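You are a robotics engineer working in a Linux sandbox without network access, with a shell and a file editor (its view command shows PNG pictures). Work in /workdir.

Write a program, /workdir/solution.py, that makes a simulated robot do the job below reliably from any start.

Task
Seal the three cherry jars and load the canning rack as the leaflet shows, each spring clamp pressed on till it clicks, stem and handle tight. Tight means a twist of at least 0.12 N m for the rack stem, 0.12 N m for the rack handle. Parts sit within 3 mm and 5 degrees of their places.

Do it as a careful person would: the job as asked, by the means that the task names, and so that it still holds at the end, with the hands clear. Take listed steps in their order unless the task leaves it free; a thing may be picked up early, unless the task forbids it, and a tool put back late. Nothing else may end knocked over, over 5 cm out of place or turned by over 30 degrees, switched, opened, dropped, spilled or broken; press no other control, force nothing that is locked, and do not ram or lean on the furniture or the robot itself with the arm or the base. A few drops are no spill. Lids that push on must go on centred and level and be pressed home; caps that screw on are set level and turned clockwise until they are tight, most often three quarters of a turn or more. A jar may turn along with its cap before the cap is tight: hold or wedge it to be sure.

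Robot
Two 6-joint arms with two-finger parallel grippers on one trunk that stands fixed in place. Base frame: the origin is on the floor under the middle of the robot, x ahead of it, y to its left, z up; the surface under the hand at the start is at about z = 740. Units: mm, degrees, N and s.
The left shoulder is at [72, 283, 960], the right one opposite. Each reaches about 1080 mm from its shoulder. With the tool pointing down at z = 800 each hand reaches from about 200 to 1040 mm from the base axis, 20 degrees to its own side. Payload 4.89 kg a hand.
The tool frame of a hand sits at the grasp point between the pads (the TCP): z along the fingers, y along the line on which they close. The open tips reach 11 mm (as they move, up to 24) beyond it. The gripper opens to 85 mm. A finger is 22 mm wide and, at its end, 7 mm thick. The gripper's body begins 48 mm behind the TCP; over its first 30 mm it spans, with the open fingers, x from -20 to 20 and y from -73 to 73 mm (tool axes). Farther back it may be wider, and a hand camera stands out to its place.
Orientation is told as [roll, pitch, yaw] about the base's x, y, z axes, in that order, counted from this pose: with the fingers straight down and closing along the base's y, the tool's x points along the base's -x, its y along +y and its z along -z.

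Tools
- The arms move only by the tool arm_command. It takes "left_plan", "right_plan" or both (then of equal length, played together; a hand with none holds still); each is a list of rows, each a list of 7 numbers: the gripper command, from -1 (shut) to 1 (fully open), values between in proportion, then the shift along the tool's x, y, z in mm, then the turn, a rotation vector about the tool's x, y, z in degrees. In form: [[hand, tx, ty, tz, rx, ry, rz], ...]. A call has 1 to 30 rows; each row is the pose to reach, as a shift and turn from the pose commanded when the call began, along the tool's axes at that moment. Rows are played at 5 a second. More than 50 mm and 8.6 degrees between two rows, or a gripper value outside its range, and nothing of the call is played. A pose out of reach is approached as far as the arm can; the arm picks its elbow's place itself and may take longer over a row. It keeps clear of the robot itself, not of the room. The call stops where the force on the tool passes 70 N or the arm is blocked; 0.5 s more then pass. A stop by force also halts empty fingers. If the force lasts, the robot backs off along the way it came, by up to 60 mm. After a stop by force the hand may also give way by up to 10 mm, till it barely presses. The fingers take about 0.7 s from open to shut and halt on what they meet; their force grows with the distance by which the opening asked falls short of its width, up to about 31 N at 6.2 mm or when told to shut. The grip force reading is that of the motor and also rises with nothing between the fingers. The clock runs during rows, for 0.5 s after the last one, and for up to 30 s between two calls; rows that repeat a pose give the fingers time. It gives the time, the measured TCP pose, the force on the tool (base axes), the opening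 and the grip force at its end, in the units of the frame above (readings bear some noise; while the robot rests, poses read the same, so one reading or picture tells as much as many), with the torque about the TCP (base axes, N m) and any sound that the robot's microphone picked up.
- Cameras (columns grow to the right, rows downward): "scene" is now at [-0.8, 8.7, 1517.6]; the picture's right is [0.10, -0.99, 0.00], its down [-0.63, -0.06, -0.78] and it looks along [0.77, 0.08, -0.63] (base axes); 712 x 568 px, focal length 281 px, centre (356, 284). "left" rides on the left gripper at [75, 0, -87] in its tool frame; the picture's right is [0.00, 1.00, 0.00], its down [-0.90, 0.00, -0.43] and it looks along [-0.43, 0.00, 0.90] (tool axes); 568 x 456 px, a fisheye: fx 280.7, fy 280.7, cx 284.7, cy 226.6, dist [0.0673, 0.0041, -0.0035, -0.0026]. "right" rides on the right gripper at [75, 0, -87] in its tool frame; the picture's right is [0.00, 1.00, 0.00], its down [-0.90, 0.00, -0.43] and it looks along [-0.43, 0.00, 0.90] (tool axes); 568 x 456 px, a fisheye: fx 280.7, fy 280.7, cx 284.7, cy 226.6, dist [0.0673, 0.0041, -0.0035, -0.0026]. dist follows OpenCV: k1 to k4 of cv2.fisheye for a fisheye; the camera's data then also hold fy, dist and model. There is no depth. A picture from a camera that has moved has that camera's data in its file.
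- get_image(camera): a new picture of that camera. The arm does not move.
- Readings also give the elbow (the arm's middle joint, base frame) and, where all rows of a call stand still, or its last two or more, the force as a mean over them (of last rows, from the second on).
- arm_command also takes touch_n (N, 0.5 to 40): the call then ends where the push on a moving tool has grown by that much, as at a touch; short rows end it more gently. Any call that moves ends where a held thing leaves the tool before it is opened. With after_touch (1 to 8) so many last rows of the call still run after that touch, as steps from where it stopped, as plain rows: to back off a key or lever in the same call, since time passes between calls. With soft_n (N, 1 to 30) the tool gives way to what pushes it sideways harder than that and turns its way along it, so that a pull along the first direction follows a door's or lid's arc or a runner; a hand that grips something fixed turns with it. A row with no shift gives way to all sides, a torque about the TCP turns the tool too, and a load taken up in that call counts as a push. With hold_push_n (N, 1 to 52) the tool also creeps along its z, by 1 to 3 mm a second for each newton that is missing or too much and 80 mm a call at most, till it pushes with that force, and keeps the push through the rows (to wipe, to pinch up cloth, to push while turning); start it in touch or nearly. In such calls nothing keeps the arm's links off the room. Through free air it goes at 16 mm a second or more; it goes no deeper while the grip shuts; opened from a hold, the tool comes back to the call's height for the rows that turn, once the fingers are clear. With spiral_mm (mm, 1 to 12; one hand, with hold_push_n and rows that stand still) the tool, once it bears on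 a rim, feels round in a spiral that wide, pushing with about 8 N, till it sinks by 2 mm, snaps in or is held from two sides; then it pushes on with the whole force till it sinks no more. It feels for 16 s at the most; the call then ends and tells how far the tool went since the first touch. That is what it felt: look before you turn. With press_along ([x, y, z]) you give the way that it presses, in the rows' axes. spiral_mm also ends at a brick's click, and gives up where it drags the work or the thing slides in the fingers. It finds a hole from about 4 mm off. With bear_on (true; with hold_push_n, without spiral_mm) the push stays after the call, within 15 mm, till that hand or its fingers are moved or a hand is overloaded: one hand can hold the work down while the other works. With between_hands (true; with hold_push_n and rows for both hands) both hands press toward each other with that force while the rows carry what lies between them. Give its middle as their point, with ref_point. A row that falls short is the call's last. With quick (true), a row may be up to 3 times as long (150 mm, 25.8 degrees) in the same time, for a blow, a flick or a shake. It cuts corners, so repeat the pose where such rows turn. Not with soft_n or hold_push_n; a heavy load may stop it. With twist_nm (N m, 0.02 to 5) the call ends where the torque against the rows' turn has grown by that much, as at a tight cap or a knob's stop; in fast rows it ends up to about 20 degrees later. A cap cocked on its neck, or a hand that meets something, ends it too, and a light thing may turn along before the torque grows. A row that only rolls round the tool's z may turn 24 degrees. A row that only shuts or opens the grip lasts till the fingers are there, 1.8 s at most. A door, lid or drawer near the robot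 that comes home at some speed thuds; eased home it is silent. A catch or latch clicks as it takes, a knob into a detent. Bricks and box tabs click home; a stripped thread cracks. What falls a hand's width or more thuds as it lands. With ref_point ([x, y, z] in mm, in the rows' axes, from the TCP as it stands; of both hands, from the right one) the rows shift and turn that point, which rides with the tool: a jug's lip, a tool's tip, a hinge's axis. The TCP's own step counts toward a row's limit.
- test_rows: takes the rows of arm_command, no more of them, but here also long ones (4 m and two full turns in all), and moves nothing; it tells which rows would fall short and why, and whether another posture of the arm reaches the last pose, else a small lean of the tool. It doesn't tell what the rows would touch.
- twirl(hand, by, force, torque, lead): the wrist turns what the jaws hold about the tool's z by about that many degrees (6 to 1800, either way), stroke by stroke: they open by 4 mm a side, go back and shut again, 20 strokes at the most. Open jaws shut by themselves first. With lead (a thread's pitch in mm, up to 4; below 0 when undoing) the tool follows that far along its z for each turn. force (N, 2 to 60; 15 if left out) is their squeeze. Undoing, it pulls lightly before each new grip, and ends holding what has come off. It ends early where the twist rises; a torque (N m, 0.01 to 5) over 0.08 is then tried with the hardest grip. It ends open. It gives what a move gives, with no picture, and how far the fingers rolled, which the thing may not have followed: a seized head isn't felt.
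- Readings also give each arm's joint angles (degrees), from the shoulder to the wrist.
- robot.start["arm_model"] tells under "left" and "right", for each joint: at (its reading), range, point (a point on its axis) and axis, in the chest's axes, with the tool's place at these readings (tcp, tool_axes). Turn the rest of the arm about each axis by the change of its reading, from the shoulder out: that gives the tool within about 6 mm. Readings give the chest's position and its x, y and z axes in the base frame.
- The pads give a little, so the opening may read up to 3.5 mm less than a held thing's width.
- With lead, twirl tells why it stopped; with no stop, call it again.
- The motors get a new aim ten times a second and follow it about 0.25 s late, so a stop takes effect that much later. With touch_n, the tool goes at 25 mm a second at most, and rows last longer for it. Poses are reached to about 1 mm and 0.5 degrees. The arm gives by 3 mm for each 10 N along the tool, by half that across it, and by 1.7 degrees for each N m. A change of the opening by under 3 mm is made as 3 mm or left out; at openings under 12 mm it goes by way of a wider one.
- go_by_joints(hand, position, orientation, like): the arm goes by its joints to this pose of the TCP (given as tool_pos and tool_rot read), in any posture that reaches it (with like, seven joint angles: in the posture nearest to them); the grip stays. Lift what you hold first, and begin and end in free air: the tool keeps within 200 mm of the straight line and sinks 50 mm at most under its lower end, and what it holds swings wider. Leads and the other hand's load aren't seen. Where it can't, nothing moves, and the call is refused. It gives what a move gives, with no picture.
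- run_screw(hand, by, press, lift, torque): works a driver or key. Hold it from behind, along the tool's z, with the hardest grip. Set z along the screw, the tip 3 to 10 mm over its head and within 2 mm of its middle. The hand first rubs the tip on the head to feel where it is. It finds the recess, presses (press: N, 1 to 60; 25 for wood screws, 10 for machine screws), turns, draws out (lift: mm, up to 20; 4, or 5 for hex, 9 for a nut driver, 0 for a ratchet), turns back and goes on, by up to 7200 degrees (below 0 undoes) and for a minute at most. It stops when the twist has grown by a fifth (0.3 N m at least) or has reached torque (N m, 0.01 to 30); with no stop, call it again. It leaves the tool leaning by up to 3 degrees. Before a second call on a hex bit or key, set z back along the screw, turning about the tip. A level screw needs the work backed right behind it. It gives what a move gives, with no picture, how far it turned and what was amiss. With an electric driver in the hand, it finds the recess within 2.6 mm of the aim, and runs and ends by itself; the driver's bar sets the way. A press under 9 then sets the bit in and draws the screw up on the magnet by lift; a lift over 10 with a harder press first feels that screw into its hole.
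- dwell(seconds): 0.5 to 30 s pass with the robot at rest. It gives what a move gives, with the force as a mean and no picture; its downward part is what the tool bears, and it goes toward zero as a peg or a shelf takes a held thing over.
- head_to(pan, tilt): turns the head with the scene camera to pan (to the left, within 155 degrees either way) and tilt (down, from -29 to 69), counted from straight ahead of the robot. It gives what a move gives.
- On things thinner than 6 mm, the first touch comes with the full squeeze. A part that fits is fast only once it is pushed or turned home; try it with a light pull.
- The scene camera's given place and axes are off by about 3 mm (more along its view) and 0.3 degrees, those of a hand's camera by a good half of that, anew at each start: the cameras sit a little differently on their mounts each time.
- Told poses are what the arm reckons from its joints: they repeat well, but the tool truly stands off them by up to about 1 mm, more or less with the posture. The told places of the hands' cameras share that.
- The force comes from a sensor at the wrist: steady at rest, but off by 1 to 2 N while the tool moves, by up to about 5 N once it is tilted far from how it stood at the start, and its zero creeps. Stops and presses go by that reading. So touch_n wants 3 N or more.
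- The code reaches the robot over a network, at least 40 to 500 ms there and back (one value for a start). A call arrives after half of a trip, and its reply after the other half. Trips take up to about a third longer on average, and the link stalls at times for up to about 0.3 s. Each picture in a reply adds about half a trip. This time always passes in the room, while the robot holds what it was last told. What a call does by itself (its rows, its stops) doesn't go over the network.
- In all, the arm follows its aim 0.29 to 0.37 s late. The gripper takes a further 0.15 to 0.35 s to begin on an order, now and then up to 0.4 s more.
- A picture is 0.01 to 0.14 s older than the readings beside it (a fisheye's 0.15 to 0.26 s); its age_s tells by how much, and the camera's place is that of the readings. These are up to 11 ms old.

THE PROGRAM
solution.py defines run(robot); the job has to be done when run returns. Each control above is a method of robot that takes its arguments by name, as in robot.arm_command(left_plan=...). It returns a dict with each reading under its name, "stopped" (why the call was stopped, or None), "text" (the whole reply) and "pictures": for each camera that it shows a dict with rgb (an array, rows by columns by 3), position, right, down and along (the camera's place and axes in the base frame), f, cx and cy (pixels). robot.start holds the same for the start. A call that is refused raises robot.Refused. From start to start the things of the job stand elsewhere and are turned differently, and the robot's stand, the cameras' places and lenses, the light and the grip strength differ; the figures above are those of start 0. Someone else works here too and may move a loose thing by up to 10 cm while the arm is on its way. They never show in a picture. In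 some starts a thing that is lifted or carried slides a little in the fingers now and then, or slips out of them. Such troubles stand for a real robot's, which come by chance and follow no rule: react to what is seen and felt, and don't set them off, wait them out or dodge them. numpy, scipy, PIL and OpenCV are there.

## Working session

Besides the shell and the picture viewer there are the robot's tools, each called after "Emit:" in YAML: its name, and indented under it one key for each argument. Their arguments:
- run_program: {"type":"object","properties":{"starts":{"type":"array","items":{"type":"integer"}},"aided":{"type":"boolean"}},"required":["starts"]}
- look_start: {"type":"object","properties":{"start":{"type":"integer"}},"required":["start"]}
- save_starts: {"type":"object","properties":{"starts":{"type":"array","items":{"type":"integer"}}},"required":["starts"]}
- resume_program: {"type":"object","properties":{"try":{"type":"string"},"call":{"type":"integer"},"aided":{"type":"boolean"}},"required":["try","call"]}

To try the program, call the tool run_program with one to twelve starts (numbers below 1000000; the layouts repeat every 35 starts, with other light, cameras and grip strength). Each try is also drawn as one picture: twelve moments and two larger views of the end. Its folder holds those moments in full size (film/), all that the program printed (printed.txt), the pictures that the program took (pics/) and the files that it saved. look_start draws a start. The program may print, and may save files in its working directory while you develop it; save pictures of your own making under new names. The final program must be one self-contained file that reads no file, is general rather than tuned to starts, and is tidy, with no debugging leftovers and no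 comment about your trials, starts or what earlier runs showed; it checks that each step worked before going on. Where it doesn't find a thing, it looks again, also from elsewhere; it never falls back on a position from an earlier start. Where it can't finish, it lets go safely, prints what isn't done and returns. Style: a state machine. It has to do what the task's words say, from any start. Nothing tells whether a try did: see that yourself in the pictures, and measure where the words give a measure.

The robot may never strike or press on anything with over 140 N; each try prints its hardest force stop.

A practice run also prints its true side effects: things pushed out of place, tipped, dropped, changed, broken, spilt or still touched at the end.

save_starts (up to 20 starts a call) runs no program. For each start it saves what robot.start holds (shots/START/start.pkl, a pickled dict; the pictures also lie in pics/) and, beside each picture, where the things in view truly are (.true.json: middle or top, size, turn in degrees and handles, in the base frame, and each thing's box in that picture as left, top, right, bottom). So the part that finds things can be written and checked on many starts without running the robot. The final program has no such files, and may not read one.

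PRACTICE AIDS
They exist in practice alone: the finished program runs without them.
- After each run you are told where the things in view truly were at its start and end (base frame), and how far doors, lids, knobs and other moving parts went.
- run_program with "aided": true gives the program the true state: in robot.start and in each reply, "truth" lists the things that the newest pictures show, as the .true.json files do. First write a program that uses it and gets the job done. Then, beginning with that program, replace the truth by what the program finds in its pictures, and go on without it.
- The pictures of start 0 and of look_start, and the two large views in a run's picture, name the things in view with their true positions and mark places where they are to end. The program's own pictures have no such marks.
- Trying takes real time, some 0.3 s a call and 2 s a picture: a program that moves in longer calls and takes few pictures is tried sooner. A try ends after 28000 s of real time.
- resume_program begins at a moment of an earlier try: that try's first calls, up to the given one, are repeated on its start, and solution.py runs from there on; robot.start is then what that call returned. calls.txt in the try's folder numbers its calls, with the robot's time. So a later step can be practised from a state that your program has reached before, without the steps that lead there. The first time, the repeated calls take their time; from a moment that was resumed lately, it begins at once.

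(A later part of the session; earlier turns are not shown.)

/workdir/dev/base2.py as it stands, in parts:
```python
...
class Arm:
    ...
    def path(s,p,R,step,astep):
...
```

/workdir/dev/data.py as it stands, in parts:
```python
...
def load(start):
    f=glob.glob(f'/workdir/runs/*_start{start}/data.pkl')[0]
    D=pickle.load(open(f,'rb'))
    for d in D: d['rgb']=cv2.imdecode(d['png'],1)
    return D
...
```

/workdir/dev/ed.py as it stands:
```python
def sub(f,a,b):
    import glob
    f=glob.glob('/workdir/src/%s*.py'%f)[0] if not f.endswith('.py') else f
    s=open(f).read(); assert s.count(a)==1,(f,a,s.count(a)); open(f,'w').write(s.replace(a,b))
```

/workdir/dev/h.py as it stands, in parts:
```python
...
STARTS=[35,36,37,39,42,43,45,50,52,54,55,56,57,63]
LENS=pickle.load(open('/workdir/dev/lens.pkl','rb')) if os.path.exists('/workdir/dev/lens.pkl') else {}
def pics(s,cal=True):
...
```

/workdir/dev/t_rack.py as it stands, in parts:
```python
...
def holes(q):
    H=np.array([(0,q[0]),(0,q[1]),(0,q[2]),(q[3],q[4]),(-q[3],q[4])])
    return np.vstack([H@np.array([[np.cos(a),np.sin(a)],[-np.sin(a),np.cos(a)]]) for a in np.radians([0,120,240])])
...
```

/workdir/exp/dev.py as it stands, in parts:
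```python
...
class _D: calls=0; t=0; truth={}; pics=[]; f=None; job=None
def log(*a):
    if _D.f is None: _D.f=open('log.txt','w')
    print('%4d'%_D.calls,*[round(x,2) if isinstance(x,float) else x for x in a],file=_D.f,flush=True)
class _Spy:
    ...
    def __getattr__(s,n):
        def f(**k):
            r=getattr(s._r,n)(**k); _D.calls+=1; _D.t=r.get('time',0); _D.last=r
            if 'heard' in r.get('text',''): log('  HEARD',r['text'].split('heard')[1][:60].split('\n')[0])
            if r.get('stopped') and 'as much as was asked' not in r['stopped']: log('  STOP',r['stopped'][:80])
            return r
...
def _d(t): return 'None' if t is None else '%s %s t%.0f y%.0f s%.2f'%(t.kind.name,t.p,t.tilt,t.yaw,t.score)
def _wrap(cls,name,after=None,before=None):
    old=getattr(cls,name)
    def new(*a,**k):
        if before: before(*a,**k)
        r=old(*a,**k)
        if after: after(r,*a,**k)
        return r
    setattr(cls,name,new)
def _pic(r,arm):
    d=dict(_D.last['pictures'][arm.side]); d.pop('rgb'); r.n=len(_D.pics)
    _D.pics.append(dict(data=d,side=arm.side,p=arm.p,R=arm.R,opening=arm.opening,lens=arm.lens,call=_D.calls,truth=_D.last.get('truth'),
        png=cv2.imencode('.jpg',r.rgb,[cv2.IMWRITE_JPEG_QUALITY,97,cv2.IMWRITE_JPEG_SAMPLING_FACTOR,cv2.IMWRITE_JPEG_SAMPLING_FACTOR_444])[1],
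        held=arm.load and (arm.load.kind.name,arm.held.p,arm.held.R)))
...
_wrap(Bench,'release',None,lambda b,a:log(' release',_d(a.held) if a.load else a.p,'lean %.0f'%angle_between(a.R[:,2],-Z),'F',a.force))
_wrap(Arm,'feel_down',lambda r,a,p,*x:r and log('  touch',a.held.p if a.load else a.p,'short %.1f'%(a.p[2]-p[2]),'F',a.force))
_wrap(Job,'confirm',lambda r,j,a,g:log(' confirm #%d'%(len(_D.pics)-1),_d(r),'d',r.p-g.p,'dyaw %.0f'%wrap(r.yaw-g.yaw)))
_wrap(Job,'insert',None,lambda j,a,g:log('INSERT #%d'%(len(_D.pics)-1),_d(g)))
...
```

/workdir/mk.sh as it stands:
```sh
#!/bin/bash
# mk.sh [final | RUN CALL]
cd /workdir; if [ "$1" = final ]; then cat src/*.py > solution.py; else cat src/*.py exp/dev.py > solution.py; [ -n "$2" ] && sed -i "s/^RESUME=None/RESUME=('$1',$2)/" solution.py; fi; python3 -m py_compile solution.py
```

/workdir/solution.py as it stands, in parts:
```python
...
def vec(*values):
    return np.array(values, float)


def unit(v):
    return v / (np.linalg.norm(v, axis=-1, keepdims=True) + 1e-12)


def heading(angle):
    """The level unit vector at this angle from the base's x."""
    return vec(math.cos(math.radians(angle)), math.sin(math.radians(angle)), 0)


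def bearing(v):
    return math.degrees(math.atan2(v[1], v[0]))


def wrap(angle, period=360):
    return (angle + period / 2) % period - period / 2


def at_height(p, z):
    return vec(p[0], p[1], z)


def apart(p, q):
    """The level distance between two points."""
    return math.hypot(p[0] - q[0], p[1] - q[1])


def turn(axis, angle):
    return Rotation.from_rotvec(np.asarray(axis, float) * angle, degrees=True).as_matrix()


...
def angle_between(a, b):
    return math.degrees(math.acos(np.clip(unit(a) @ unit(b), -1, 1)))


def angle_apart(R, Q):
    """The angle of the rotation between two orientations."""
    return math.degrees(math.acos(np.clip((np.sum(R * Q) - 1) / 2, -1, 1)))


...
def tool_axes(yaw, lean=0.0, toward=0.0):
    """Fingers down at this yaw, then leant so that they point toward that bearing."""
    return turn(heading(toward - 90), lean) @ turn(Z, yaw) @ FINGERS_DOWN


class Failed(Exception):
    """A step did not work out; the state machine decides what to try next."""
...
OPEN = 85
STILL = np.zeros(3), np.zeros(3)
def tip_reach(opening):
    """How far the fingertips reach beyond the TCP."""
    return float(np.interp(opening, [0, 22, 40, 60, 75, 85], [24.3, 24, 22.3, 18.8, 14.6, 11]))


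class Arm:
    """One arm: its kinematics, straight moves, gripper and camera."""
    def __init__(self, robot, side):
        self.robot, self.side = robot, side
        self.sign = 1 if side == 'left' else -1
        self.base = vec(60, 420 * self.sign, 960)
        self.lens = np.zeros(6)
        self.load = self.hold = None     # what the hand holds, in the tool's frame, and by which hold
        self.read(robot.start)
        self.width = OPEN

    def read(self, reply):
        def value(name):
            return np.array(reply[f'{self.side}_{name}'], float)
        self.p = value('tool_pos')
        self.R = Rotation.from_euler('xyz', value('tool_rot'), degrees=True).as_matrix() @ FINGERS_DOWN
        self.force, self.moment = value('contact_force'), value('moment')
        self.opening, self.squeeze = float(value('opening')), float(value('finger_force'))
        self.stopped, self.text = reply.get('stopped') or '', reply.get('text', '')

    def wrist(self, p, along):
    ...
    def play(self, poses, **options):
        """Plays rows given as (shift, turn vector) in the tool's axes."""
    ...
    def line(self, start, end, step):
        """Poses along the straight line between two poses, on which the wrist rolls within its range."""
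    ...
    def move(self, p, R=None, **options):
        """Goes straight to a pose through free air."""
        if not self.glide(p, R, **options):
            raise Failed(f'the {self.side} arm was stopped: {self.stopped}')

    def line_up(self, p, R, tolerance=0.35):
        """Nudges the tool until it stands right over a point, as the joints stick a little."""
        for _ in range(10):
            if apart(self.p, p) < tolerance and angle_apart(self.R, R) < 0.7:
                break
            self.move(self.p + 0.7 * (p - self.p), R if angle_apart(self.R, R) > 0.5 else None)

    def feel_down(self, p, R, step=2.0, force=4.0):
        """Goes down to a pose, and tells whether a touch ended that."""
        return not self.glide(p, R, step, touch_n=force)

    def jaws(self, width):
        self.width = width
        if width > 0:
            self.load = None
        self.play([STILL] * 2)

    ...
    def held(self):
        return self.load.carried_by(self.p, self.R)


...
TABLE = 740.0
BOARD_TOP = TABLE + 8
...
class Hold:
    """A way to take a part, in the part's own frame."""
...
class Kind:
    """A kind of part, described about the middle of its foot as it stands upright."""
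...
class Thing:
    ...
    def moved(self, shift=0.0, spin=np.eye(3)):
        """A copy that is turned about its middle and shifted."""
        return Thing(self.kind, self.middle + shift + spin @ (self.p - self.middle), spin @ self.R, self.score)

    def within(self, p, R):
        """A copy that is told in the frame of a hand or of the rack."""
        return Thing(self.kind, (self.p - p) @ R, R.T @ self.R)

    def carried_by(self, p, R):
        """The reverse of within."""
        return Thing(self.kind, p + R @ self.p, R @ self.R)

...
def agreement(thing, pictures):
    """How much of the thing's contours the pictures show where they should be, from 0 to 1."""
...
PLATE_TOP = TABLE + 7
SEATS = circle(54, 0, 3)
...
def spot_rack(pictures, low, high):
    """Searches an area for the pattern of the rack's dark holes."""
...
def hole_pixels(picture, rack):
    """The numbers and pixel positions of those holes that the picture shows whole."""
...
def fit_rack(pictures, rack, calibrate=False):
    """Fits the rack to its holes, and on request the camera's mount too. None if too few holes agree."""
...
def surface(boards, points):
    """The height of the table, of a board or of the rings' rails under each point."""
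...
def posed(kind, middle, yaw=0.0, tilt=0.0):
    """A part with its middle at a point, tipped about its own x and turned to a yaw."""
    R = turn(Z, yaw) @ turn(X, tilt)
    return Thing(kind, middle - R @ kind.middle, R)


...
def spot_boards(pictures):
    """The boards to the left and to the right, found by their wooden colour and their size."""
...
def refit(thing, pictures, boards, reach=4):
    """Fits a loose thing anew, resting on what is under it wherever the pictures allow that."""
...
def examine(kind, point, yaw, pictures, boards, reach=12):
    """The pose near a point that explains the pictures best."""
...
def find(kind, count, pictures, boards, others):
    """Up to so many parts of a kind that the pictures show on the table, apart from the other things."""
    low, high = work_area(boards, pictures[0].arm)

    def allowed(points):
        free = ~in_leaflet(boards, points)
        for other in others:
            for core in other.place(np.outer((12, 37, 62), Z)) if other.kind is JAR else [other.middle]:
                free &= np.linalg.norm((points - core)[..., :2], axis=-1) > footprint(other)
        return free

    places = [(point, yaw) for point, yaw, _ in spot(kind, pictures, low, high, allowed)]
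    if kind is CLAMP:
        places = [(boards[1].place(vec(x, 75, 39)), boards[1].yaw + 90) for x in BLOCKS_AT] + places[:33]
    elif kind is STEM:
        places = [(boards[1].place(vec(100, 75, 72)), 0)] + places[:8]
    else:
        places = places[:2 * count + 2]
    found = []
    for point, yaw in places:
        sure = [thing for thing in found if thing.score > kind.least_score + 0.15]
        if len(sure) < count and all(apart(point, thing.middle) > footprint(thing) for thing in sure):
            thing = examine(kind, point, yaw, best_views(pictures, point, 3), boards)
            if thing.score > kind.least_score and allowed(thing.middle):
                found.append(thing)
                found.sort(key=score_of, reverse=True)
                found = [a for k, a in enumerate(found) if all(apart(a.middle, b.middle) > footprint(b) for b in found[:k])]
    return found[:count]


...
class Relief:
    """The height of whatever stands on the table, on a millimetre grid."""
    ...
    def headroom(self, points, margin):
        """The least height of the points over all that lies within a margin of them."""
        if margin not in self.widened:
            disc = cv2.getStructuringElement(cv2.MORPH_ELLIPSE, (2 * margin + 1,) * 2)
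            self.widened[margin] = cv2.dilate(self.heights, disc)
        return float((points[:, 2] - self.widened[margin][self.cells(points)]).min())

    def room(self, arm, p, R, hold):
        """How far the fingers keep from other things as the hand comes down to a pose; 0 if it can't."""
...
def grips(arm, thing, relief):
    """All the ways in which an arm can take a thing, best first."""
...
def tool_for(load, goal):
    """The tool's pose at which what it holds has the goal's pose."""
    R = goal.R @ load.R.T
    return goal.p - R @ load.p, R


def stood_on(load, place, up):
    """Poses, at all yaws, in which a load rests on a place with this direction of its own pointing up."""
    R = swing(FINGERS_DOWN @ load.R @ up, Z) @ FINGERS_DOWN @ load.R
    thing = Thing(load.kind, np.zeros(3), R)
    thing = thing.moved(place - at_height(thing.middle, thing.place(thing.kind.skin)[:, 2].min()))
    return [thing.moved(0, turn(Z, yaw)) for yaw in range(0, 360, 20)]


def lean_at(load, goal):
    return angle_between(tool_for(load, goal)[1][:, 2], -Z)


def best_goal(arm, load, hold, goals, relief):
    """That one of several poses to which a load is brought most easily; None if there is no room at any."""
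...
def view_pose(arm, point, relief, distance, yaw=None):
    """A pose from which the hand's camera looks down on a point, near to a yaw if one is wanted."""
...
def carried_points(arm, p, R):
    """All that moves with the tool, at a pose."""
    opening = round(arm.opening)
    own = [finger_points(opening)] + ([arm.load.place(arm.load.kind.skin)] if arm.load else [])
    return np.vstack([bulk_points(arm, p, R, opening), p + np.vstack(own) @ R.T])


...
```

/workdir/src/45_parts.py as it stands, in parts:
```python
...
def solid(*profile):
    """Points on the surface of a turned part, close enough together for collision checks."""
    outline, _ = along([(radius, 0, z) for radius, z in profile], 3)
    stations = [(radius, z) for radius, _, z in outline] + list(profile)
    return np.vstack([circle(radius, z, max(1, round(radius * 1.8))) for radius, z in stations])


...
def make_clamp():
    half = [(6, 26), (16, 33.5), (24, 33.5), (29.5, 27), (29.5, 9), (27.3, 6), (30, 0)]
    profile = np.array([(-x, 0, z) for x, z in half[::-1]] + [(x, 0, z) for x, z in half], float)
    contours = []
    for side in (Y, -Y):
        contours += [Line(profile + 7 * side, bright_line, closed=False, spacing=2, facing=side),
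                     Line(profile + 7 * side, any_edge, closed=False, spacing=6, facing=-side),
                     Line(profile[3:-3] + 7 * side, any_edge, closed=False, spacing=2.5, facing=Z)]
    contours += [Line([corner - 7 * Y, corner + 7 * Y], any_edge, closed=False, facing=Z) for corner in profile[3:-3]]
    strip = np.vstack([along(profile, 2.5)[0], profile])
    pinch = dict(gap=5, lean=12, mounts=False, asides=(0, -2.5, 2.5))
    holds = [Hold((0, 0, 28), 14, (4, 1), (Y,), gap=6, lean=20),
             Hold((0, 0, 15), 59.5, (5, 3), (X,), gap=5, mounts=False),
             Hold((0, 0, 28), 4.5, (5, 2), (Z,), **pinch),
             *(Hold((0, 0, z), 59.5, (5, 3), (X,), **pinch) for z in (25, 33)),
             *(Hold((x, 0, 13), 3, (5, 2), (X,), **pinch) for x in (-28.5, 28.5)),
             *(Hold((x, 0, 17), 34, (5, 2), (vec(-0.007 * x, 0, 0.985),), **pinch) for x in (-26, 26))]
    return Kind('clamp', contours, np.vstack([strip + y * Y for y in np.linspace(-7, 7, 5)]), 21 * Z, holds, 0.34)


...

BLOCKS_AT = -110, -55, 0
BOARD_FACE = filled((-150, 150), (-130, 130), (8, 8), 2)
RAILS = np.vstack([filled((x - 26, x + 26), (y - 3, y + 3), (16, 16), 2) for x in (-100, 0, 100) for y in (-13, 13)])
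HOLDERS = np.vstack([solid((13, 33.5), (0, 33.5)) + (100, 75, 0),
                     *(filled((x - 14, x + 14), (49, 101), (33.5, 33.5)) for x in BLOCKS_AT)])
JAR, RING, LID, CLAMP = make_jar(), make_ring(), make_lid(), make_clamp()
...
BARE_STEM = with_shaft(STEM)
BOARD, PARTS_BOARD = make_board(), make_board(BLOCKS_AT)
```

View /workdir/v/a.png

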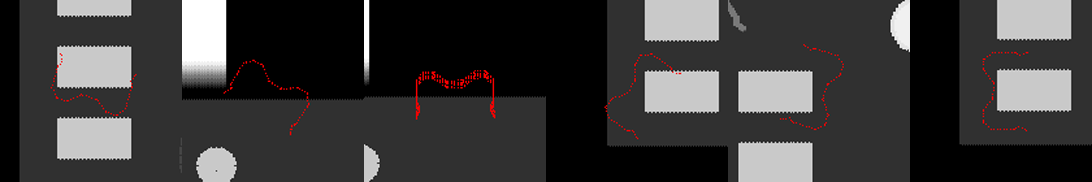

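```bash
cd /workdir && cat > /tmp/e1.py <<'E'
import sys; sys.path.insert(0,'/workdir/dev')
from ed import sub
s=open('/workdir/src/45_parts.py').read()
a=s.index("    pinch = dict("); b=s.index("    return Kind('clamp'")
s=s[:a]+'''    lying = dict(depths=(5, 2.5, 0), gap=5, mounts=False, asides=(0, -2.5, 2.5))
    holds = [Hold((0, 0, 28), 14, (4, 1), (Y,), gap=6, lean=20),
             Hold((0, 0, 15), 59.5, across=(X,), **lying),
             Hold((0, 0, 28), 4.5, across=(Z,), lean=20, **lying),
             *(Hold((0, 0, z), 59.5, across=(X,), **lying) for z in (25, 33)),
             *(Hold((x, 0, 13), 3, across=(X,), lean=12, **lying) for x in (-28.5, 28.5)),
             *(Hold((x, 0, 17), 34, across=(unit(vec(-x, 0, 140)),), lean=12, **lying) for x in (-26, 26))]
'''+s[b:]
open('/workdir/src/45_parts.py','w').write(s)
sub('45','''HOLDERS = np.vstack([solid((13, 33.5), (0, 33.5)) + (100, 75, 0),''','''HOLDERS = np.vstack([solid((13, 33.5), (0, 33.5)) + at_height(SOCKET_AT, 0),''')
sub('45','''BLOCKS_AT = -110, -55, 0
''','''BLOCKS_AT, SOCKET_AT = (-110, -55, 0), vec(100, 75, 8)
''')
sub('55','''boards[1].place(vec(100, 75, 72))''','''boards[1].place(SOCKET_AT + 64 * Z)''')
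# arm
sub('20','''        self.read(robot.start)
        self.width = OPEN
''','''        self.width, self.clicks = OPEN, 0
        self.read(robot.start)
''')
sub('20','''        self.stopped, self.text = reply.get('stopped') or '', reply.get('text', '')
''','''        self.stopped = reply.get('stopped') or ''
        self.clicks += 'snap' in reply.get('text', '').partition('heard')[2]
''')
sub('20','''    def jaws(self, width):''','''    def press(self, force):
        """Presses down, drawing back a little because the arm stretches under the load."""
        back = -0.08 * force * unit(at_height(self.p - self.base, 0)) @ self.R
        self.play([(share * back, np.zeros(3)) for share in np.minimum(np.arange(1, 13) / 5, 1)], hold_push_n=force)

    def jaws(self, width):''')
E
python3 /tmp/e1.py
cat > src/70_bench.py <<'E'
# --------------------------------------------------------------------------- looking and handling

STOCK = {'left': {JAR: 3, RING: 3, LID: 3}, 'right': {WHEEL: 1, HANDLE: 1, STEM: 1, CLAMP: 3}}
SWEEPS = (250, 0, 0), (200, 50, -50), (200, -20, 60)    # the camera's distance, and a shift of the views
HOVER = 65


class Bench:
    """What is known of the things on the table, and the moves that look at them and handle them."""

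    def __init__(self, robot):
        self.arms = self.left, self.right = Arm(robot, 'left'), Arm(robot, 'right')
        self.active = None
        self.boards, self.rack = [], None
        self.loose = []         # parts that are not in their places
        self.mounted = []       # parts in their places, in the rack's frame
        self.sweeps = Counter()
        self.in_doubt = set()   # arms on whose side things are no longer where they were seen

    # ---- what stands where

    def on_rack(self, kind=None):
        return [part.carried_by(self.rack.p, self.rack.R) for part in self.mounted if kind in (None, part.kind)]

    def note_mounted(self, part):
        """Notes a part as being on the rack, in place of what was known of it."""
        part = part.within(self.rack.p, self.rack.R)
        same = [k for k, other in enumerate(self.mounted) if other.kind is part.kind and apart(other.p, part.p) < 25]
        if same:
            self.mounted[same[0]] = part
        else:
            self.mounted.append(part)

    def relief(self, without=None):
        things = self.loose + ([self.rack] + self.on_rack() if self.rack else [])
        carried = {arm.load.kind for arm in self.arms if arm.load} & {RACK}
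        return Relief(self.boards, [thing for thing in things if thing is not without and thing.kind not in carried])

    def free_place(self, candidates, radius):
        """The first of some places on the bare table with enough room round it, or else the roomiest."""
        taken = np.vstack([thing.place(thing.kind.skin) for thing in self.loose + self.boards + [self.rack]
                           if thing is not self.rack or radius < 100])
        return max(candidates, key=lambda place: min(radius, np.linalg.norm((taken - place)[:, :2], axis=1).min()))

    def spare_place(self, arm):
        """A place in front of an arm's board where a part can be put down and taken anew."""
        board = self.boards[arm is self.right]
        return self.free_place([board.p + vec(-x, y * arm.sign, 0) for x in (255, 290) for y in (0, 60, 120, -50)], 99)

    # ---- moving

    def use(self, arm):
        """Makes room for an arm by parking the other."""
        for other in self.arms:
            if other is not arm and self.active is not arm:
                self.park(other)
        self.active = arm

    def park(self, arm):
        self.travel(arm, vec(420, 460 * arm.sign, 1000), tool_axes(0))

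    def travel(self, arm, p, R, rest=0):
        """Goes to a pose, or as near over it as is free, high enough to clear all on the way."""
        relief = self.relief()
        poses = [(arm.p, arm.R)] + arm.line((arm.p, arm.R), (p, R), 15)
        shiftable = [thing for thing in self.loose if thing.kind is not STEM and any(apart(thing.p, q) < 220 for q, _ in poses)]
        floor = max([BOARD_TOP] + [thing.place(thing.kind.skin)[:, 2].max() for thing in shiftable]) + 10
        lowest, level = 0, 0
        for q, Q in poses:
            points = carried_points(arm, q, Q)
            lowest = q[2] + 14 - relief.headroom(points, 14)
            level = max(level, lowest, q[2] + floor - points[:, 2].min())
        p = at_height(p, max(p[2], lowest))
        if level > arm.p[2] + 2:
            arm.move(at_height(arm.p, level))
        if level > p[2] + 2:
            arm.move(at_height(p, level), R)
        arm.move(p, R, rest=rest)

    # ---- looking

    def look(self, arm, point, distance=170, yaw=None):
        self.use(arm)
        self.travel(arm, *view_pose(arm, point, self.relief(), distance, yaw), rest=2)
        return arm.picture()

    def sweep(self, arm):
        """Pictures of an arm's side of the table, taken from other places each time."""
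        distance, ahead, outward = SWEEPS[self.sweeps[arm] % len(SWEEPS)]
        self.sweeps[arm] += 1
        self.use(arm)
        arm.jaws(OPEN)
        xs = 470, 590, 710, 830, 930
        outer, inner = (470, 250) if arm is self.left else (-290, -70)
        points = [vec(x, outer, TABLE) for x in xs] + [vec(x, inner, TABLE) for x in xs[::-1]]
        return [self.look(arm, point + vec(ahead, outward * arm.sign, 0), distance, 0) for point in points]

    def take_stock(self, pictures):
        """Finds all the parts on one arm's side that are not yet on the rack."""
        stock = STOCK[pictures[0].arm.side]
        self.in_doubt.discard(pictures[0].arm)
        self.loose = [thing for thing in self.loose if thing.kind not in stock or apart(thing.middle, self.rack.p) < 100]
        for kind, count in stock.items():
            missing = count - sum(thing.kind is kind for thing in self.mounted + self.loose)
            if missing > 0:
                self.loose += find(kind, missing, pictures, self.boards, self.loose + [self.rack])

    def follow_rack(self, pictures, guess=None):
        """Brings the rack's pose up to date, and tells whether the pictures allowed that."""
        rack = fit_rack(pictures, guess or self.rack)
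        if rack:
            self.rack = posed(RACK, at_height(rack.p, PLATE_TOP), self.rack.yaw + wrap(rack.yaw - self.rack.yaw, 120))
        return rack is not None

    def locate_rack(self, arm):
        """Finds the rack where it last was, or else round about. Returns the pictures that show it."""
        pictures = [self.look(arm, self.rack.p, 210)]
        if self.follow_rack(pictures):
            return pictures
        for offsets in ([], [(-70, 0), (70, 0)], [(0, -90), (0, 90)]):
            pictures += [self.look(arm, self.rack.p + vec(x, y, 0), 280) for x, y in offsets]
            if self.follow_rack(pictures, spot_rack(pictures, self.rack.p - 240, self.rack.p + 240)):
                return pictures
        raise Failed('the rack is not to be seen')

    def calibrate(self, arm):
        """Finds how a hand's camera sits on its mount, from views of the rack's holes."""
        self.locate_rack(arm)
        views = (-150, 170), (-80, 200), (0, 150), (70, 200), (140, 160)
        pictures = [self.look(arm, self.rack.p + 25 * heading(2 * yaw), distance, yaw) for yaw, distance in views]
        if not fit_rack(pictures, self.rack, calibrate=True):
            raise Failed(f'the {arm.side} camera does not make out the rack')

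    def inspect(self, arm, kind, skip):
        """Looks closely at a part of a kind, skipping some of the handiest, and searches anew if it is gone."""
        for _ in range(7):
            known = [thing for thing in self.loose if thing.kind is kind]
            if not known or arm in self.in_doubt:
                self.take_stock(self.sweep(arm))
                continue
            known.sort(key=lambda thing: apart(thing.p, self.rack.p) + 200 * (thing.p[0] > self.boards[0].p[0] - 220))
            thing = known[0 if apart(known[0].middle, self.rack.p) < 100 else skip % len(known)]
            self.use(arm)
            if arm.width != OPEN:
                arm.jaws(OPEN)
            picture = self.look(arm, thing.middle, 190 if kind in (JAR, STEM, WHEEL) else 160)
            seen = self.look_anew(thing, [picture])
            if seen:
                return seen, picture
            self.in_doubt.add(arm)
        raise Failed(f'no {kind.name} is to be found')

    def look_anew(self, thing, pictures):
        """Brings a loose thing's pose up to date. None if the newest picture does not show it there."""
        seen = max(refit(thing, pictures, self.boards, 8), examine(thing.kind, thing.middle, thing.yaw, pictures, self.boards),
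                   key=score_of)
        self.loose.remove(thing)
        if agreement(seen, pictures[-1:]) < 0.85 * thing.kind.least_score:
            return None
        self.loose.append(seen)
        return seen

    # ---- taking and putting down

    def plan(self, arm, thing, goals, lean):
        """A grip that brings a thing to one of the goals, or else nearer to that: upright, or to where there is room.

        Returns the grip, and the thing's own direction that is then to point up on the table (None for the goals).
        """
        relief = self.relief(without=thing)
        options = grips(arm, thing, relief)
        if thing.tilt < 4 or thing.kind in (STEM, RING):
            for grip in options:
                if grip.hold.mounts and lean_at(grip.load, goals[0]) <= lean and best_goal(arm, grip.load, grip.hold, goals, relief):
                    return grip, None
        place = self.spare_place(arm)
        for upright in (True, False):
            ways = [(grip, up) for grip in options for up in ([Z] if upright else sideways(grip.load))]
            leans = [angle_between(grip.load.R @ up, -Z) for grip, up in ways]
            for k in np.argsort([grip.cost + 0.5 * lean for (grip, _), lean in zip(ways, leans)]):
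                grip, up = ways[k]
                if leans[k] < 58 and best_goal(arm, grip.load, grip.hold, stood_on(grip.load, place, up), relief):
                    return grip, up
        raise Failed(f'there is no room to take the {thing.kind.name}')

    def fetch(self, arm, kind, goals, lean, skip):
        """Takes a part so that it can go to one of the goals, putting it down and taking it anew if need be."""
        for _ in range(6):
            thing, picture = self.inspect(arm, kind, skip)
            pictures, skip = [picture], 0
            grip, up = self.plan(arm, thing, goals, lean)
            for _ in range(3):
                arm.jaws(grip.hold.opening)
                self.travel(arm, grip.p + HOVER * Z, grip.R, rest=2)
                pictures.append(arm.picture())
                thing = self.look_anew(thing, pictures)
                if thing is None:
                    raise Failed(f'the {kind.name} is no longer where it was')
                last, (grip, up) = grip, self.plan(arm, thing, goals, lean)
                if grip.hold is last.hold and apart(grip.p, last.p) < 8 and angle_apart(grip.R, last.R) < 20:
                    break
            self.grasp(arm, grip)
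            self.loose.remove(thing)
            if up is None:
                return
            self.put_aside(arm, up)
        raise Failed(f'the {kind.name} cannot be taken the right way')

    def grasp(self, arm, grip):
        """Comes straight down on a grip, shuts the fingers and lifts the thing off."""
        thing = grip.load.carried_by(grip.p, grip.R)
        name = thing.kind.name
        if arm.width != grip.hold.opening:
            arm.jaws(grip.hold.opening)
        arm.move(at_height(grip.p, arm.p[2]), grip.R)
        if arm.feel_down(grip.p + 12 * Z, grip.R, 5, 5):
            raise Failed(f'the fingers met something on their way to the {name}')
        arm.line_up(grip.p + 12 * Z, grip.R, 0.5)
        flat = thing.kind is RING and thing.p[2] < surface(self.boards, thing.p) + 3
        if arm.feel_down(grip.p - 4 * flat * Z, grip.R, 2, 3.5) and arm.p[2] > grip.p[2] + 2:
            raise Failed(f'the fingers met something beside the {name}')
        arm.jaws(0)
        if not max(1, grip.hold.width - 4.5) < arm.opening < grip.hold.width + 5:
            raise Failed(f'the fingers did not close on the {name}')
        arm.load, arm.hold = thing.within(arm.p, arm.R), grip.hold
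        arm.load.p[1] = grip.load.p[1]
        arm.move(arm.p + 30 * Z, step=6)

    def touch_down(self, arm, goals, play=12):
        """Brings the load down to one of some poses on the table until it touches, at most `play` too early."""
        goal = best_goal(arm, arm.load, arm.hold, goals, self.relief())
        if goal is None:
            raise Failed(f'there is no room to put the {arm.load.kind.name} down')
        p, R = tool_for(arm.load, goal)
        self.travel(arm, p + (play + 10) * Z, R)
        if arm.feel_down(p + play * Z, R, 5, 5) or not arm.feel_down(p - 8 * Z, R, 2, 3.5):
            raise Failed(f'the {arm.load.kind.name} does not meet the table where it should')
        return goal

    def put_aside(self, arm, up):
        """Puts the load down with this direction of its own pointing up; the stem goes back into its socket."""
        if arm.load.kind is STEM:
            goal = self.touch_down(arm, stood_on(arm.load, self.boards[1].place(SOCKET_AT), Z), 60)
        else:
            goal = self.touch_down(arm, stood_on(arm.load, self.spare_place(arm), up))
        self.release(arm)
        self.loose.append(goal)

    def measure_stem(self, arm):
        """Finds how the stem hangs in the fingers: how low by touching the table, and how slanted by a picture."""
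        goal = self.touch_down(arm, stood_on(arm.load, self.spare_place(arm), Z), 35)
        stem = Thing(BARE_STEM, at_height(goal.p, TABLE), goal.R).within(arm.p, arm.R)
        arm.move(arm.p + 25 * Z, step=10, rest=2)
        stem, pictures, closing = stem.carried_by(arm.p, arm.R), [arm.picture()], arm.R[:, 1]
        axes = np.column_stack([np.cross(closing, Z), closing, Z])
        seen = max((fit(stem.moved(shift * axes[:, 0], turn(closing, slant)), pictures, (4, 0.3, 0.1, 1, 6, 1), 8, axes)
                    for shift in (-6, 0, 6) for slant in (-20, -10, 0, 10, 20)), key=score_of)
        arm.load = Thing(STEM, seen.p, seen.R).within(arm.p, arm.R)

    def release(self, arm):
        arm.jaws(arm.hold.opening)
        arm.move(arm.p + 20 * Z, step=10)
        arm.move(arm.p + (HOVER - 20) * Z, rest=2)


def sideways(load):
    """A load's own directions that may point up when it lies on its side."""
    if load.kind is CLAMP:
        return [Y, -Y]
    up = unit(np.cross(Z, load.R[1]))
    return [up, -up] if load.kind in (JAR, HANDLE) else []


E
cat > src/80_job.py <<'E'
# --------------------------------------------------------------------------- the job

class State(Enum):
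    SURVEY = 'finding the things on the table'
    RACK = 'setting the rack within reach'
    CAMERAS = 'checking the cameras'
    STEM = 'setting the stem on the rack'
    STEM_TIGHT = 'screwing the stem tight'
    JARS = 'seating the jars'
    RINGS = 'laying the rings on'
    LIDS = 'putting the lids on'
    CLAMP = 'setting the clamps on'
    CLICK = 'pressing the clamps home'
    WHEEL = 'putting the wheel on'
    HANDLE = 'setting the handle on'
    HANDLE_TIGHT = 'screwing the handle tight'
    CHECK = 'checking the loaded rack'
    DONE = 'done'


@dataclass
class Fitting:
    """How a part goes into its place."""
    height: float       # of its foot over the rack's plate as it is let go
    rim: float          # how much higher it stops when it misses
    yaws: range         # how it may be turned on the rack
    peg: bool = False   # whether it must be felt to go onto a thread, rather than finding its own way
    lean: float = 21    # how far the hand may lean


FITTINGS = {STEM: Fitting(10.5, 6.5, range(0, 360, 20), peg=True, lean=56),
            JAR: Fitting(0, 11.5, range(0, 360, 15)),
            RING: Fitting(66, 7.5, range(1)),
            LID: Fitting(68, 6, range(0, 360, 15)),
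            CLAMP: Fitting(57, 21, range(90, 360, 180)),
            WHEEL: Fitting(91.5, 21.5, range(30, 360, 60), peg=True),
            HANDLE: Fitting(108, 5, range(0, 360, 20), peg=True, lean=1)}
SCREWED_HEIGHTS = {STEM: 5, HANDLE: 103.5}
# Where a part that meets a rim is tried next: along the pads, and across them.
FEELING_ROUND = 1.15 * np.array([(0, 0), (1, 0), (-1, 0), (0, 1), (0, -1), (2, 0), (-2, 0), (1, 1), (-1, -1), (1, -1),
                                 (-1, 1), (3, 0), (-3, 0), (0, 2), (0, -2), (2, 1), (-2, -1), (2, -1), (-2, 1)])
TIGHT = 0.3     # N m
TRIES = 6       # for each single step


class Job:
    """The state machine: each state does one step, checks it, and names the state that follows."""

    def __init__(self, robot):
        self.robot, self.bench = robot, Bench(robot)
        self.state, self.failures = State.SURVEY, Counter()
        self.clamps_home = self.clicks_before = 0
        self.steps = {State.SURVEY: self.survey, State.RACK: self.bring_rack, State.CAMERAS: self.check_cameras,
                      State.STEM: self.set_stem, State.STEM_TIGHT: self.screw_stem, State.JARS: self.seat_jar,
                      State.RINGS: self.lay_ring, State.LIDS: self.put_lid, State.CLAMP: self.set_clamp,
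                      State.CLICK: self.press_clamp, State.WHEEL: self.put_wheel, State.HANDLE: self.set_handle,
                      State.HANDLE_TIGHT: self.screw_handle, State.CHECK: self.check}

    def run(self):
        while self.state is not State.DONE and self.failures[self.step] < TRIES:
            step = self.step
            if not self.attempt(self.advance):
                self.failures[step] += 1
                self.recover()
        if self.state is not State.DONE:
            states = list(State)
            print('Not done:', ', '.join(state.value for state in states[states.index(self.state):-1]))
        for arm in self.bench.arms:
            self.attempt(self.bench.park, arm)

    @property
    def step(self):
        return self.state, len(self.bench.mounted)

    def advance(self):
        self.state = self.steps[self.state]()

    def attempt(self, action, *arguments):
        try:
            action(*arguments)
        except (Failed, self.robot.Refused) as trouble:
            print(f'While {self.state.value}: {trouble}.')
            return False
        return True

    def recover(self):
        """Puts down whatever the working hand holds, and lifts the hand clear."""
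        arm = self.bench.active
        if arm is not None:
            self.bench.in_doubt.add(arm)
            if not (arm.load and arm.load.kind is not RACK and self.attempt(self.put_back, arm)):
                self.attempt(self.let_go, arm)

    def put_back(self, arm):
        arm.move(arm.p + 30 * Z, step=10)
        ups = [Z] + sideways(arm.load)
        self.bench.put_aside(arm, min(ups, key=lambda up: angle_between(arm.load.R @ up, -Z) - 25 * up[2]))

    def let_go(self, arm):
        """Lowers the load onto whatever is under it, opens the fingers if they hold anything, and goes up."""
        if arm.load:
            arm.feel_down(arm.p + (TABLE - 5 - arm.held.place(arm.load.kind.skin)[:, 2].min()) * Z, arm.R, 4, 5)
        if arm.width == 0 and arm.opening > 1:
            arm.jaws(min(OPEN, max(arm.opening + 10, 13)))
        arm.load = None
        arm.move(arm.p + 50 * Z, step=12)

    # ---- states

    def survey(self):
        bench = self.bench
        sides = [bench.sweep(arm) for arm in (bench.right, bench.left)]
        pictures = sides[0] + sides[1]
        boards = spot_boards(pictures)
        rack = spot_rack(pictures, (450, -250), (1050, 350))
        if not boards or not rack:
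            raise Failed('the boards or the rack are not to be seen')
        bench.boards, bench.rack = boards, rack
        for side in sides:
            bench.take_stock(side)
        return State.RACK

    def bring_rack(self):
        """Sets the rack where both hands can stand upright over it, with one seat straight ahead."""
        bench = self.bench
        arm = min(bench.arms, key=lambda arm: apart(arm.base, bench.rack.p))
        bench.locate_rack(arm)
        middle = (bench.boards[0].p + bench.boards[1].p) / 2
        place = bench.free_place([middle + vec(-x, y, 0) for x in (220, 255, 290) for y in (0, -30, 30, -60, 60)], 150)
        goals = [posed(RACK, at_height(place, PLATE_TOP), yaw) for yaw in (0, 120, 240)]
        if apart(bench.rack.p, place) < 25 and abs(wrap(bench.rack.yaw, 120)) < 8:
            return State.CAMERAS
        relief = bench.relief(without=bench.rack)
        usable = (grip for grip in grips(arm, bench.rack, relief) if best_goal(arm, grip.load, grip.hold, goals, relief))
        grip = next(usable, None)
        if grip is None:
            raise Failed('there is no room to take the rack')
        arm.jaws(grip.hold.opening)
        bench.travel(arm, grip.p + HOVER * Z, grip.R, rest=2)
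        before = bench.rack
        if not bench.follow_rack([arm.picture()]):
            raise Failed('the rack is no longer where it was')
        grip.p += bench.rack.p - before.p
        bench.grasp(arm, grip)
        bench.rack = bench.touch_down(arm, goals)
        bench.release(arm)
        return State.RACK

    def check_cameras(self):
        for arm in self.bench.arms:
            self.bench.calibrate(arm)
        return State.STEM

    def set_stem(self):
        self.mount(self.bench.right, STEM)
        return State.STEM_TIGHT

    def screw_stem(self):
        return State.JARS if self.screw(self.bench.right, STEM, 60) else State.STEM

    def seat_jar(self):
        return State.RINGS if self.mount(self.bench.left, JAR) == 3 else State.JARS

    def lay_ring(self):
        return State.LIDS if self.mount(self.bench.left, RING) == 3 else State.RINGS

    def put_lid(self):
        return State.CLAMP if self.mount(self.bench.left, LID) == 3 else State.LIDS

    def set_clamp(self):
        self.clicks_before = self.bench.right.clicks
        self.mount(self.bench.right, CLAMP)
        return State.CLICK

    def press_clamp(self):
        """Presses the newest clamp down with shut fingers until it clicks; one that will not is set on anew."""
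        bench, arm = self.bench, self.bench.right
        if len(bench.on_rack(CLAMP)) == self.clamps_home:
            return State.CLAMP
        if arm.clicks == self.clicks_before:
            if self.failures[self.step]:
                self.confirm(arm, [], anew=self.failures[self.step] % 2 == 0)
            self.press(arm, bench.on_rack(CLAMP)[-1])
        self.clamps_home += 1
        return State.WHEEL if self.clamps_home == 3 else State.CLAMP

    def put_wheel(self):
        self.mount(self.bench.right, WHEEL)
        return State.HANDLE

    def set_handle(self):
        self.mount(self.bench.right, HANDLE)
        return State.HANDLE_TIGHT

    def screw_handle(self):
        return State.CHECK if self.screw(self.bench.right, HANDLE, 36) else State.HANDLE

    def check(self):
        bench = self.bench
        pictures = bench.locate_rack(bench.right)
        wheel, = bench.on_rack(WHEEL)
        seen = fit(wheel, pictures, (1, 1, 1, 1, 1, 10), 8)
        if abs(wrap(seen.yaw - wheel.yaw, 60)) > 5:
            print('Not done: the wheel has turned along with the handle.')
        return State.DONE

    # ---- fitting parts

    def goals(self, kind):
        """The poses that the next part of a kind may have: on the stem, in a seat, or on that seat's jar."""
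        bench, fitting = self.bench, FITTINGS[kind]
        seat = len(bench.on_rack(kind))
        place = bench.rack.p if fitting.peg else bench.rack.place(SEATS[seat]) if kind is JAR else bench.on_rack(JAR)[seat].p
        outward = 120 * seat if kind is RING else 0
        return [Thing(kind, at_height(place, PLATE_TOP + fitting.height), bench.rack.R @ turn(Z, outward + yaw))
                for yaw in fitting.yaws]

    def mount(self, arm, kind):
        """Fetches a part, lowers it into its place, lets go, and sees that it sits there. Returns how many do."""
        bench = self.bench
        bench.fetch(arm, kind, self.goals(kind), FITTINGS[kind].lean, self.failures[self.step])
        for tries in (5, len(FEELING_ROUND), len(FEELING_ROUND))[:3 if kind is STEM else 2]:
            goal = self.aim(arm, kind)
            if self.insert(arm, goal, tries):
                bench.release(arm)
                bench.note_mounted(goal)
                self.confirm(arm, [arm.picture()])
                return len(bench.on_rack(kind))
            arm.move(arm.p + 35 * Z, step=12)
            if kind is STEM:
                bench.measure_stem(arm)
        raise Failed(f'the {kind.name} does not go into its place')

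    def aim(self, arm, kind):
        """Brings the load over its place, and returns that place as the camera sees it from there."""
        bench = self.bench
        for _ in range(2):
            pictures = bench.locate_rack(arm)
            goals = self.goals(kind)
            goal = best_goal(arm, arm.load, arm.hold, goals, bench.relief())
            if goal is None:
                raise Failed(f'there is no room to fit the {kind.name}')
            p, R = tool_for(arm.load, goal)
            bench.travel(arm, p + (FITTINGS[kind].rim + (32 if kind is STEM else 18)) * Z, R, rest=2)
            pictures.append(arm.picture())
            if hole_pixels(pictures[-1], bench.rack)[0] and bench.follow_rack(pictures):
                break
        if kind in (RING, LID, CLAMP):
            bench.note_mounted(fit(bench.on_rack(JAR)[len(bench.on_rack(kind))], pictures, (1, 1, 0.05, 0.1, 0.1, 0.1), 4))
        return self.goals(kind)[goals.index(goal)]

    def insert(self, arm, goal, tries):
        """Lowers the load into its place, trying a little beside where it meets a rim. Tells whether it is in.

        A part that has slid in the fingers touches early everywhere, but still least early in its place.
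        """
        fitting = FITTINGS[goal.kind]
        p, R = tool_for(arm.load, goal)
        places = p + FEELING_ROUND[:tries] @ np.array([np.cross(R[:, 1], Z), R[:, 1]])
        arm.move(at_height(p, arm.p[2]), R)
        if arm.feel_down(p + (fitting.rim + 11) * Z, R, 5, 5):
            return False
        gaps = []
        for place in places:
            gaps.append(self.probe(arm, place, R, fitting.rim))
            if gaps[-1] is None or gaps[-1] < fitting.rim / 2:
                return gaps[-1] is not None
            if np.ptp(gaps) > 0.6 * fitting.rim:
                break
        if fitting.peg and np.ptp(gaps) <= 0.6 * fitting.rim:
            return False
        gap = gaps[-1] if gaps[-1] < min(gaps) + 1 else self.probe(arm, places[np.argmin(gaps)], R, fitting.rim)
        return gap is not None and gap < min(gaps) + 2

    def probe(self, arm, p, R, rim):
        """Lowers the tool onto a pose from clear above the rim. Returns how early it touched, or None if it did not."""
        if arm.p[2] < p[2] + rim + 8:
            arm.move(at_height(arm.p, min(arm.p[2] + rim + 3, p[2] + rim + 11)), step=10)
        arm.line_up(at_height(p, arm.p[2]), R)
        return arm.p[2] - p[2] if arm.feel_down(p - 5 * Z, R) else None

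    def confirm(self, arm, pictures, anew=False):
        """Sees that the newest part sits in its place. One that does not, or is to be set anew, counts as loose again."""
        bench = self.bench
        pictures = pictures + [bench.look(arm, bench.on_rack()[-1].middle)]
        if not bench.follow_rack(pictures):
            pictures = bench.locate_rack(arm)
        part = bench.on_rack()[-1]
        seated = fit(part, pictures, (1, 1, 1, 0.1, 0.1, 3), 4)
        askew = [part.moved(4 * Z, turn(heading(angle), 12)) for angle in range(0, 360, 90)]
        seen = max((fit(guess, pictures, (5, 5, 5, 10, 10, 10), 8) for guess in [part] + askew), key=score_of)
        turned = abs(wrap(seen.yaw - part.yaw)) > 4 and part.kind in (RING, CLAMP, WHEEL)
        astray = np.linalg.norm(seen.middle - part.middle) > 4 or seen.tilt > 7 or turned
        if max(seen.score, seated.score) < 0.85 * part.kind.least_score:
            bench.mounted.pop()
            raise Failed(f'the {part.kind.name} is not in its place')
        if anew or astray and (turned or seen.score > 1.15 * seated.score):
            bench.mounted.pop()
            bench.loose.append(seen)
            raise Failed(f'the {part.kind.name} does not sit right')
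        if part.kind is CLAMP:
            bench.note_mounted(part.moved(0.5 * at_height(seated.p - part.p, 0)))

    def press(self, arm, clamp):
        arm.jaws(0)
        R = min((tool_axes(clamp.yaw + angle) for angle in (0, 180)), key=lambda R: abs(arm.roll(clamp.p, R)))
        p = clamp.place(30.5 * Z) + tip_reach(0) * Z
        self.bench.travel(arm, p, R)
        arm.line_up(at_height(p, arm.p[2]), R, 0.6)
        if not arm.feel_down(p - 6 * Z, R):
            raise Failed('the fingers do not find the clamp')
        for force in (36, 51):
            if arm.clicks == self.clicks_before:
                arm.press(force)
        arm.move(arm.p + 40 * Z, step=10)
        if arm.clicks == self.clicks_before:
            raise Failed('the clamp does not click')

    def screw(self, arm, kind, period):
        """Turns a part clockwise, stroke by stroke, until it is tight. False if it is no longer in its place."""
        bench = self.bench
        if not bench.on_rack(kind):
            return False
        if self.failures[self.step]:
            self.confirm(arm, [])
        part, = bench.on_rack(kind)
        hold = kind.holds[0]
        p = part.place(vec(*hold.point)) + (tip_reach(hold.width) - hold.depths[0]) * Z
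        yaw, turned = part.yaw, 0
        arm.jaws(hold.opening)
        for stroke in range(12):
            start = min((tool_axes(yaw + angle) for angle in range(0, 360, period)),
                        key=lambda R: (arm.roll(p, R) + 166) % 360)
            if stroke == 0:
                bench.travel(arm, p, start)
                if arm.feel_down(p, start, 4, 5):
                    raise Failed(f'the fingers met something on their way to the {kind.name}')
            else:
                arm.move(p, start)
            arm.line_up(p, start, 0.5)
            arm.jaws(0)
            if abs(arm.opening - hold.width) > 4:
                raise Failed(f'the fingers did not close on the {kind.name}')
            if kind is STEM and arm.opening > hold.width + 1.2:
                yaw += 21
            else:
                roll = arm.roll(arm.p, arm.R)
                arm.play([(np.zeros(3), angle * Z) for angle in np.linspace(0, 160 - roll, 23)[1:]],
                         hold_push_n=12, twist_nm=0.15)
                turned += arm.roll(arm.p, arm.R) - roll
                if ('torque' in arm.stopped or turned > 1700) and self.tighten(arm):
                    arm.hold = hold
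                    bench.release(arm)
                    bench.note_mounted(Thing(kind, at_height(part.p, PLATE_TOP + SCREWED_HEIGHTS[kind]), part.R))
                    return True
                yaw = bearing(-arm.R[:, 0])
            arm.jaws(hold.opening)
        raise Failed(f'the {kind.name} does not get tight')

    def tighten(self, arm):
        """Turns slowly on, pressing down so that the rack stays put. Tells whether the twist has grown tight."""
        for _ in range(12):
            arm.play([STILL] * 2 + [(np.zeros(3), 0.8 * Z)] * 3, hold_push_n=20)
            if arm.moment[2] > TIGHT:
                return True
        return False


def run(robot):
    Job(robot).run()
E
python3 - <<'E'
s=open('/workdir/exp/dev.py').read()
a=s.index("_wrap(Job,'confirm'"); 
s=s[:a]+'''def _conf(self,arm,pictures,anew=False):
    global fit
    old=fit; F=[]
    def f(*a,**k): F.append(old(*a,**k)); return F[-1]
    fit=f; part=self.bench.mounted[-1]
    try: return _conf0(self,arm,pictures,anew)
    finally:
        fit=old
        if F:
            g=part.carried_by(self.bench.rack.p,self.bench.rack.R); r=max(F[1:],key=score_of)
            log(' confirm #%d'%(len(_D.pics)-1),g.kind.name,'seated %.2f'%F[0].score,F[0].p-g.p,'free %.2f'%r.score,r.middle-g.middle,'t%.0f dyaw %.0f'%(r.tilt,wrap(r.yaw-g.yaw)),'rack',self.bench.rack.p[:2],'%.0f'%self.bench.rack.yaw)
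_conf0=Job.confirm; Job.confirm=_conf
_wrap(Job,'insert',lambda r,j,a,g,t:r or log(' insert FAILED'),lambda j,a,g,t:log('INSERT #%d'%(len(_D.pics)-1),_d(g),'jar',[m for m in j.bench.mounted if m.kind is JAR][len(j.bench.on_rack(g.kind))].p[:2]-SEATS[len(j.bench.on_rack(g.kind))][:2] if g.kind in(RING,LID,CLAMP) else ''))
_wrap(Job,'probe',lambda r,j,a,p,R,rim:log('  probe gap',r,'off',(a.p-p)[:2]))
_wrap(Bench,'measure_stem',lambda r,b,a:log(' measured',_d(a.held)))
_wrap(Job,'check',lambda r,j:log(' check',_d(fit(j.bench.on_rack(WHEEL)[0],[_D.P],(1,1,1,1,1,10),8)),'want',_d(j.bench.on_rack(WHEEL)[0])))
def _play(r,a,poses,**o):
    if 'hold_push_n' in o: log('  push',o['hold_push_n'],'rows',len(poses),a.p,'roll %.0f'%a.roll(a.p,a.R),'F',a.force,'M',np.round(a.moment*100),'op %.1f'%a.opening)
_wrap(Arm,'play',_play)
def print(*a,**k):
    import builtins
    if 'file' not in k: log('PRINT',*a)
    builtins.print(*a,**k)
_K={k.name:k for k in(JAR,RING,LID,CLAMP,WHEEL,HANDLE,STEM,RACK)}; _CK={}
def _ck(job,st):
    b=job.bench; e=lambda L:[(t.kind.name,t.p,t.R) for t in L]
    _CK[_D.calls]=dict(state=st.name,boards=e(b.boards),rack=b.rack and e([b.rack]),loose=e(b.loose),mounted=e(b.mounted),lens=[a.lens for a in b.arms],width=[a.width for a in b.arms],active=b.active and b.active.side,
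        doubt=[a.side for a in b.in_doubt],clamps_home=job.clamps_home)
    _pk.dump(_CK,open('ck.pkl','wb')); log('==',st.name,'t %.0f'%_D.t)
RESUME=None
def run(robot):
    job=_D.job=Job(_Spy(robot))
    for st,f in list(job.steps.items()): job.steps[st]=lambda st=st,f=f:(_ck(job,st),f())[1]
    if RESUME:
        import glob; c=_pk.load(open(glob.glob('/workdir/runs/%s/ck.pkl'%RESUME[0])[0],'rb'))[RESUME[1]]; b=job.bench; u=lambda L:[Thing(_K[n],p,R) for n,p,R in L]
        b.boards=[Thing(k,p,R) for k,(n,p,R) in zip((BOARD,PARTS_BOARD),c['boards'])]; b.rack=u(c['rack'])[0]; b.loose=u(c['loose']); b.mounted=u(c['mounted'])
        for a,l,w in zip(b.arms,c['lens'],c['width']):
            a.lens,a.width=l,w
            if a.side==c['active']: b.active=a
            if a.side in c.get('doubt',()): b.in_doubt.add(a)
        job.clamps_home=c.get('clamps_home',3); job.state=State[c['state']]; _D.calls=RESUME[1]
    try: job.run()
    finally:
        log('END t %.0f pics %d cpu %.0f'%(_D.t,len(_D.pics),_tm.process_time())); _pk.dump(_D.pics,open('pics.pkl','wb'))
'''
s=s.replace("r.n=len(_D.pics)\n","r.n=len(_D.pics); _D.P=r\n").replace("_D.t=r.get('time',0)","_D.t=r.get('time',_D.t)")
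s=s.replace("_wrap(Arm,'feel_down',lambda r,a,p,*x:r and log('  touch',a.held.p if a.load else a.p,'short %.1f'%(a.p[2]-p[2]),'F',a.force))","_wrap(Arm,'feel_down',lambda r,a,p,*x:r and log('  touch',a.held.p if a.load else a.p,'short %.1f'%(a.p[2]-p[2])))")
open('/workdir/exp/dev.py','w').write(s)
E
grep "==" runs/023_start6/log.txt | tail -5; ./mk.sh 023_start6 648; python3 -m pyflakes solution.py 2>/dev/null | head; grep -c . solution.py
```

```text
 552 == CLAMPS t 880
 592 == CLAMPS t 937
 648 == WHEEL t 1024
 670 == WHEEL t 1063
 706 == WHEEL t 1110
1577
```

```bash
cd /workdir && cat > exp/x_skip.py <<'E'

def _ringtest(self):
    b=self.bench; arm=b.left
    if self.failures[self.step]>2: return State.WHEEL
    goals=[Thing(RING,at_height(b.rack.place(SEATS[0]),813),b.rack.R)]
    for k in range(3):
        b.fetch(arm,RING,goals,21,0)
        b.look(arm,b.spare_place(arm))
        b.put_aside(arm,Z)
        b.loose=[t for t in b.loose if t.kind is not RING or t is b.loose[-1]]
    return State.WHEEL
Job.seat_jar=_ringtest
E
./mk.sh && cat exp/x_skip.py >> solution.py
```

```text
(no output)
```

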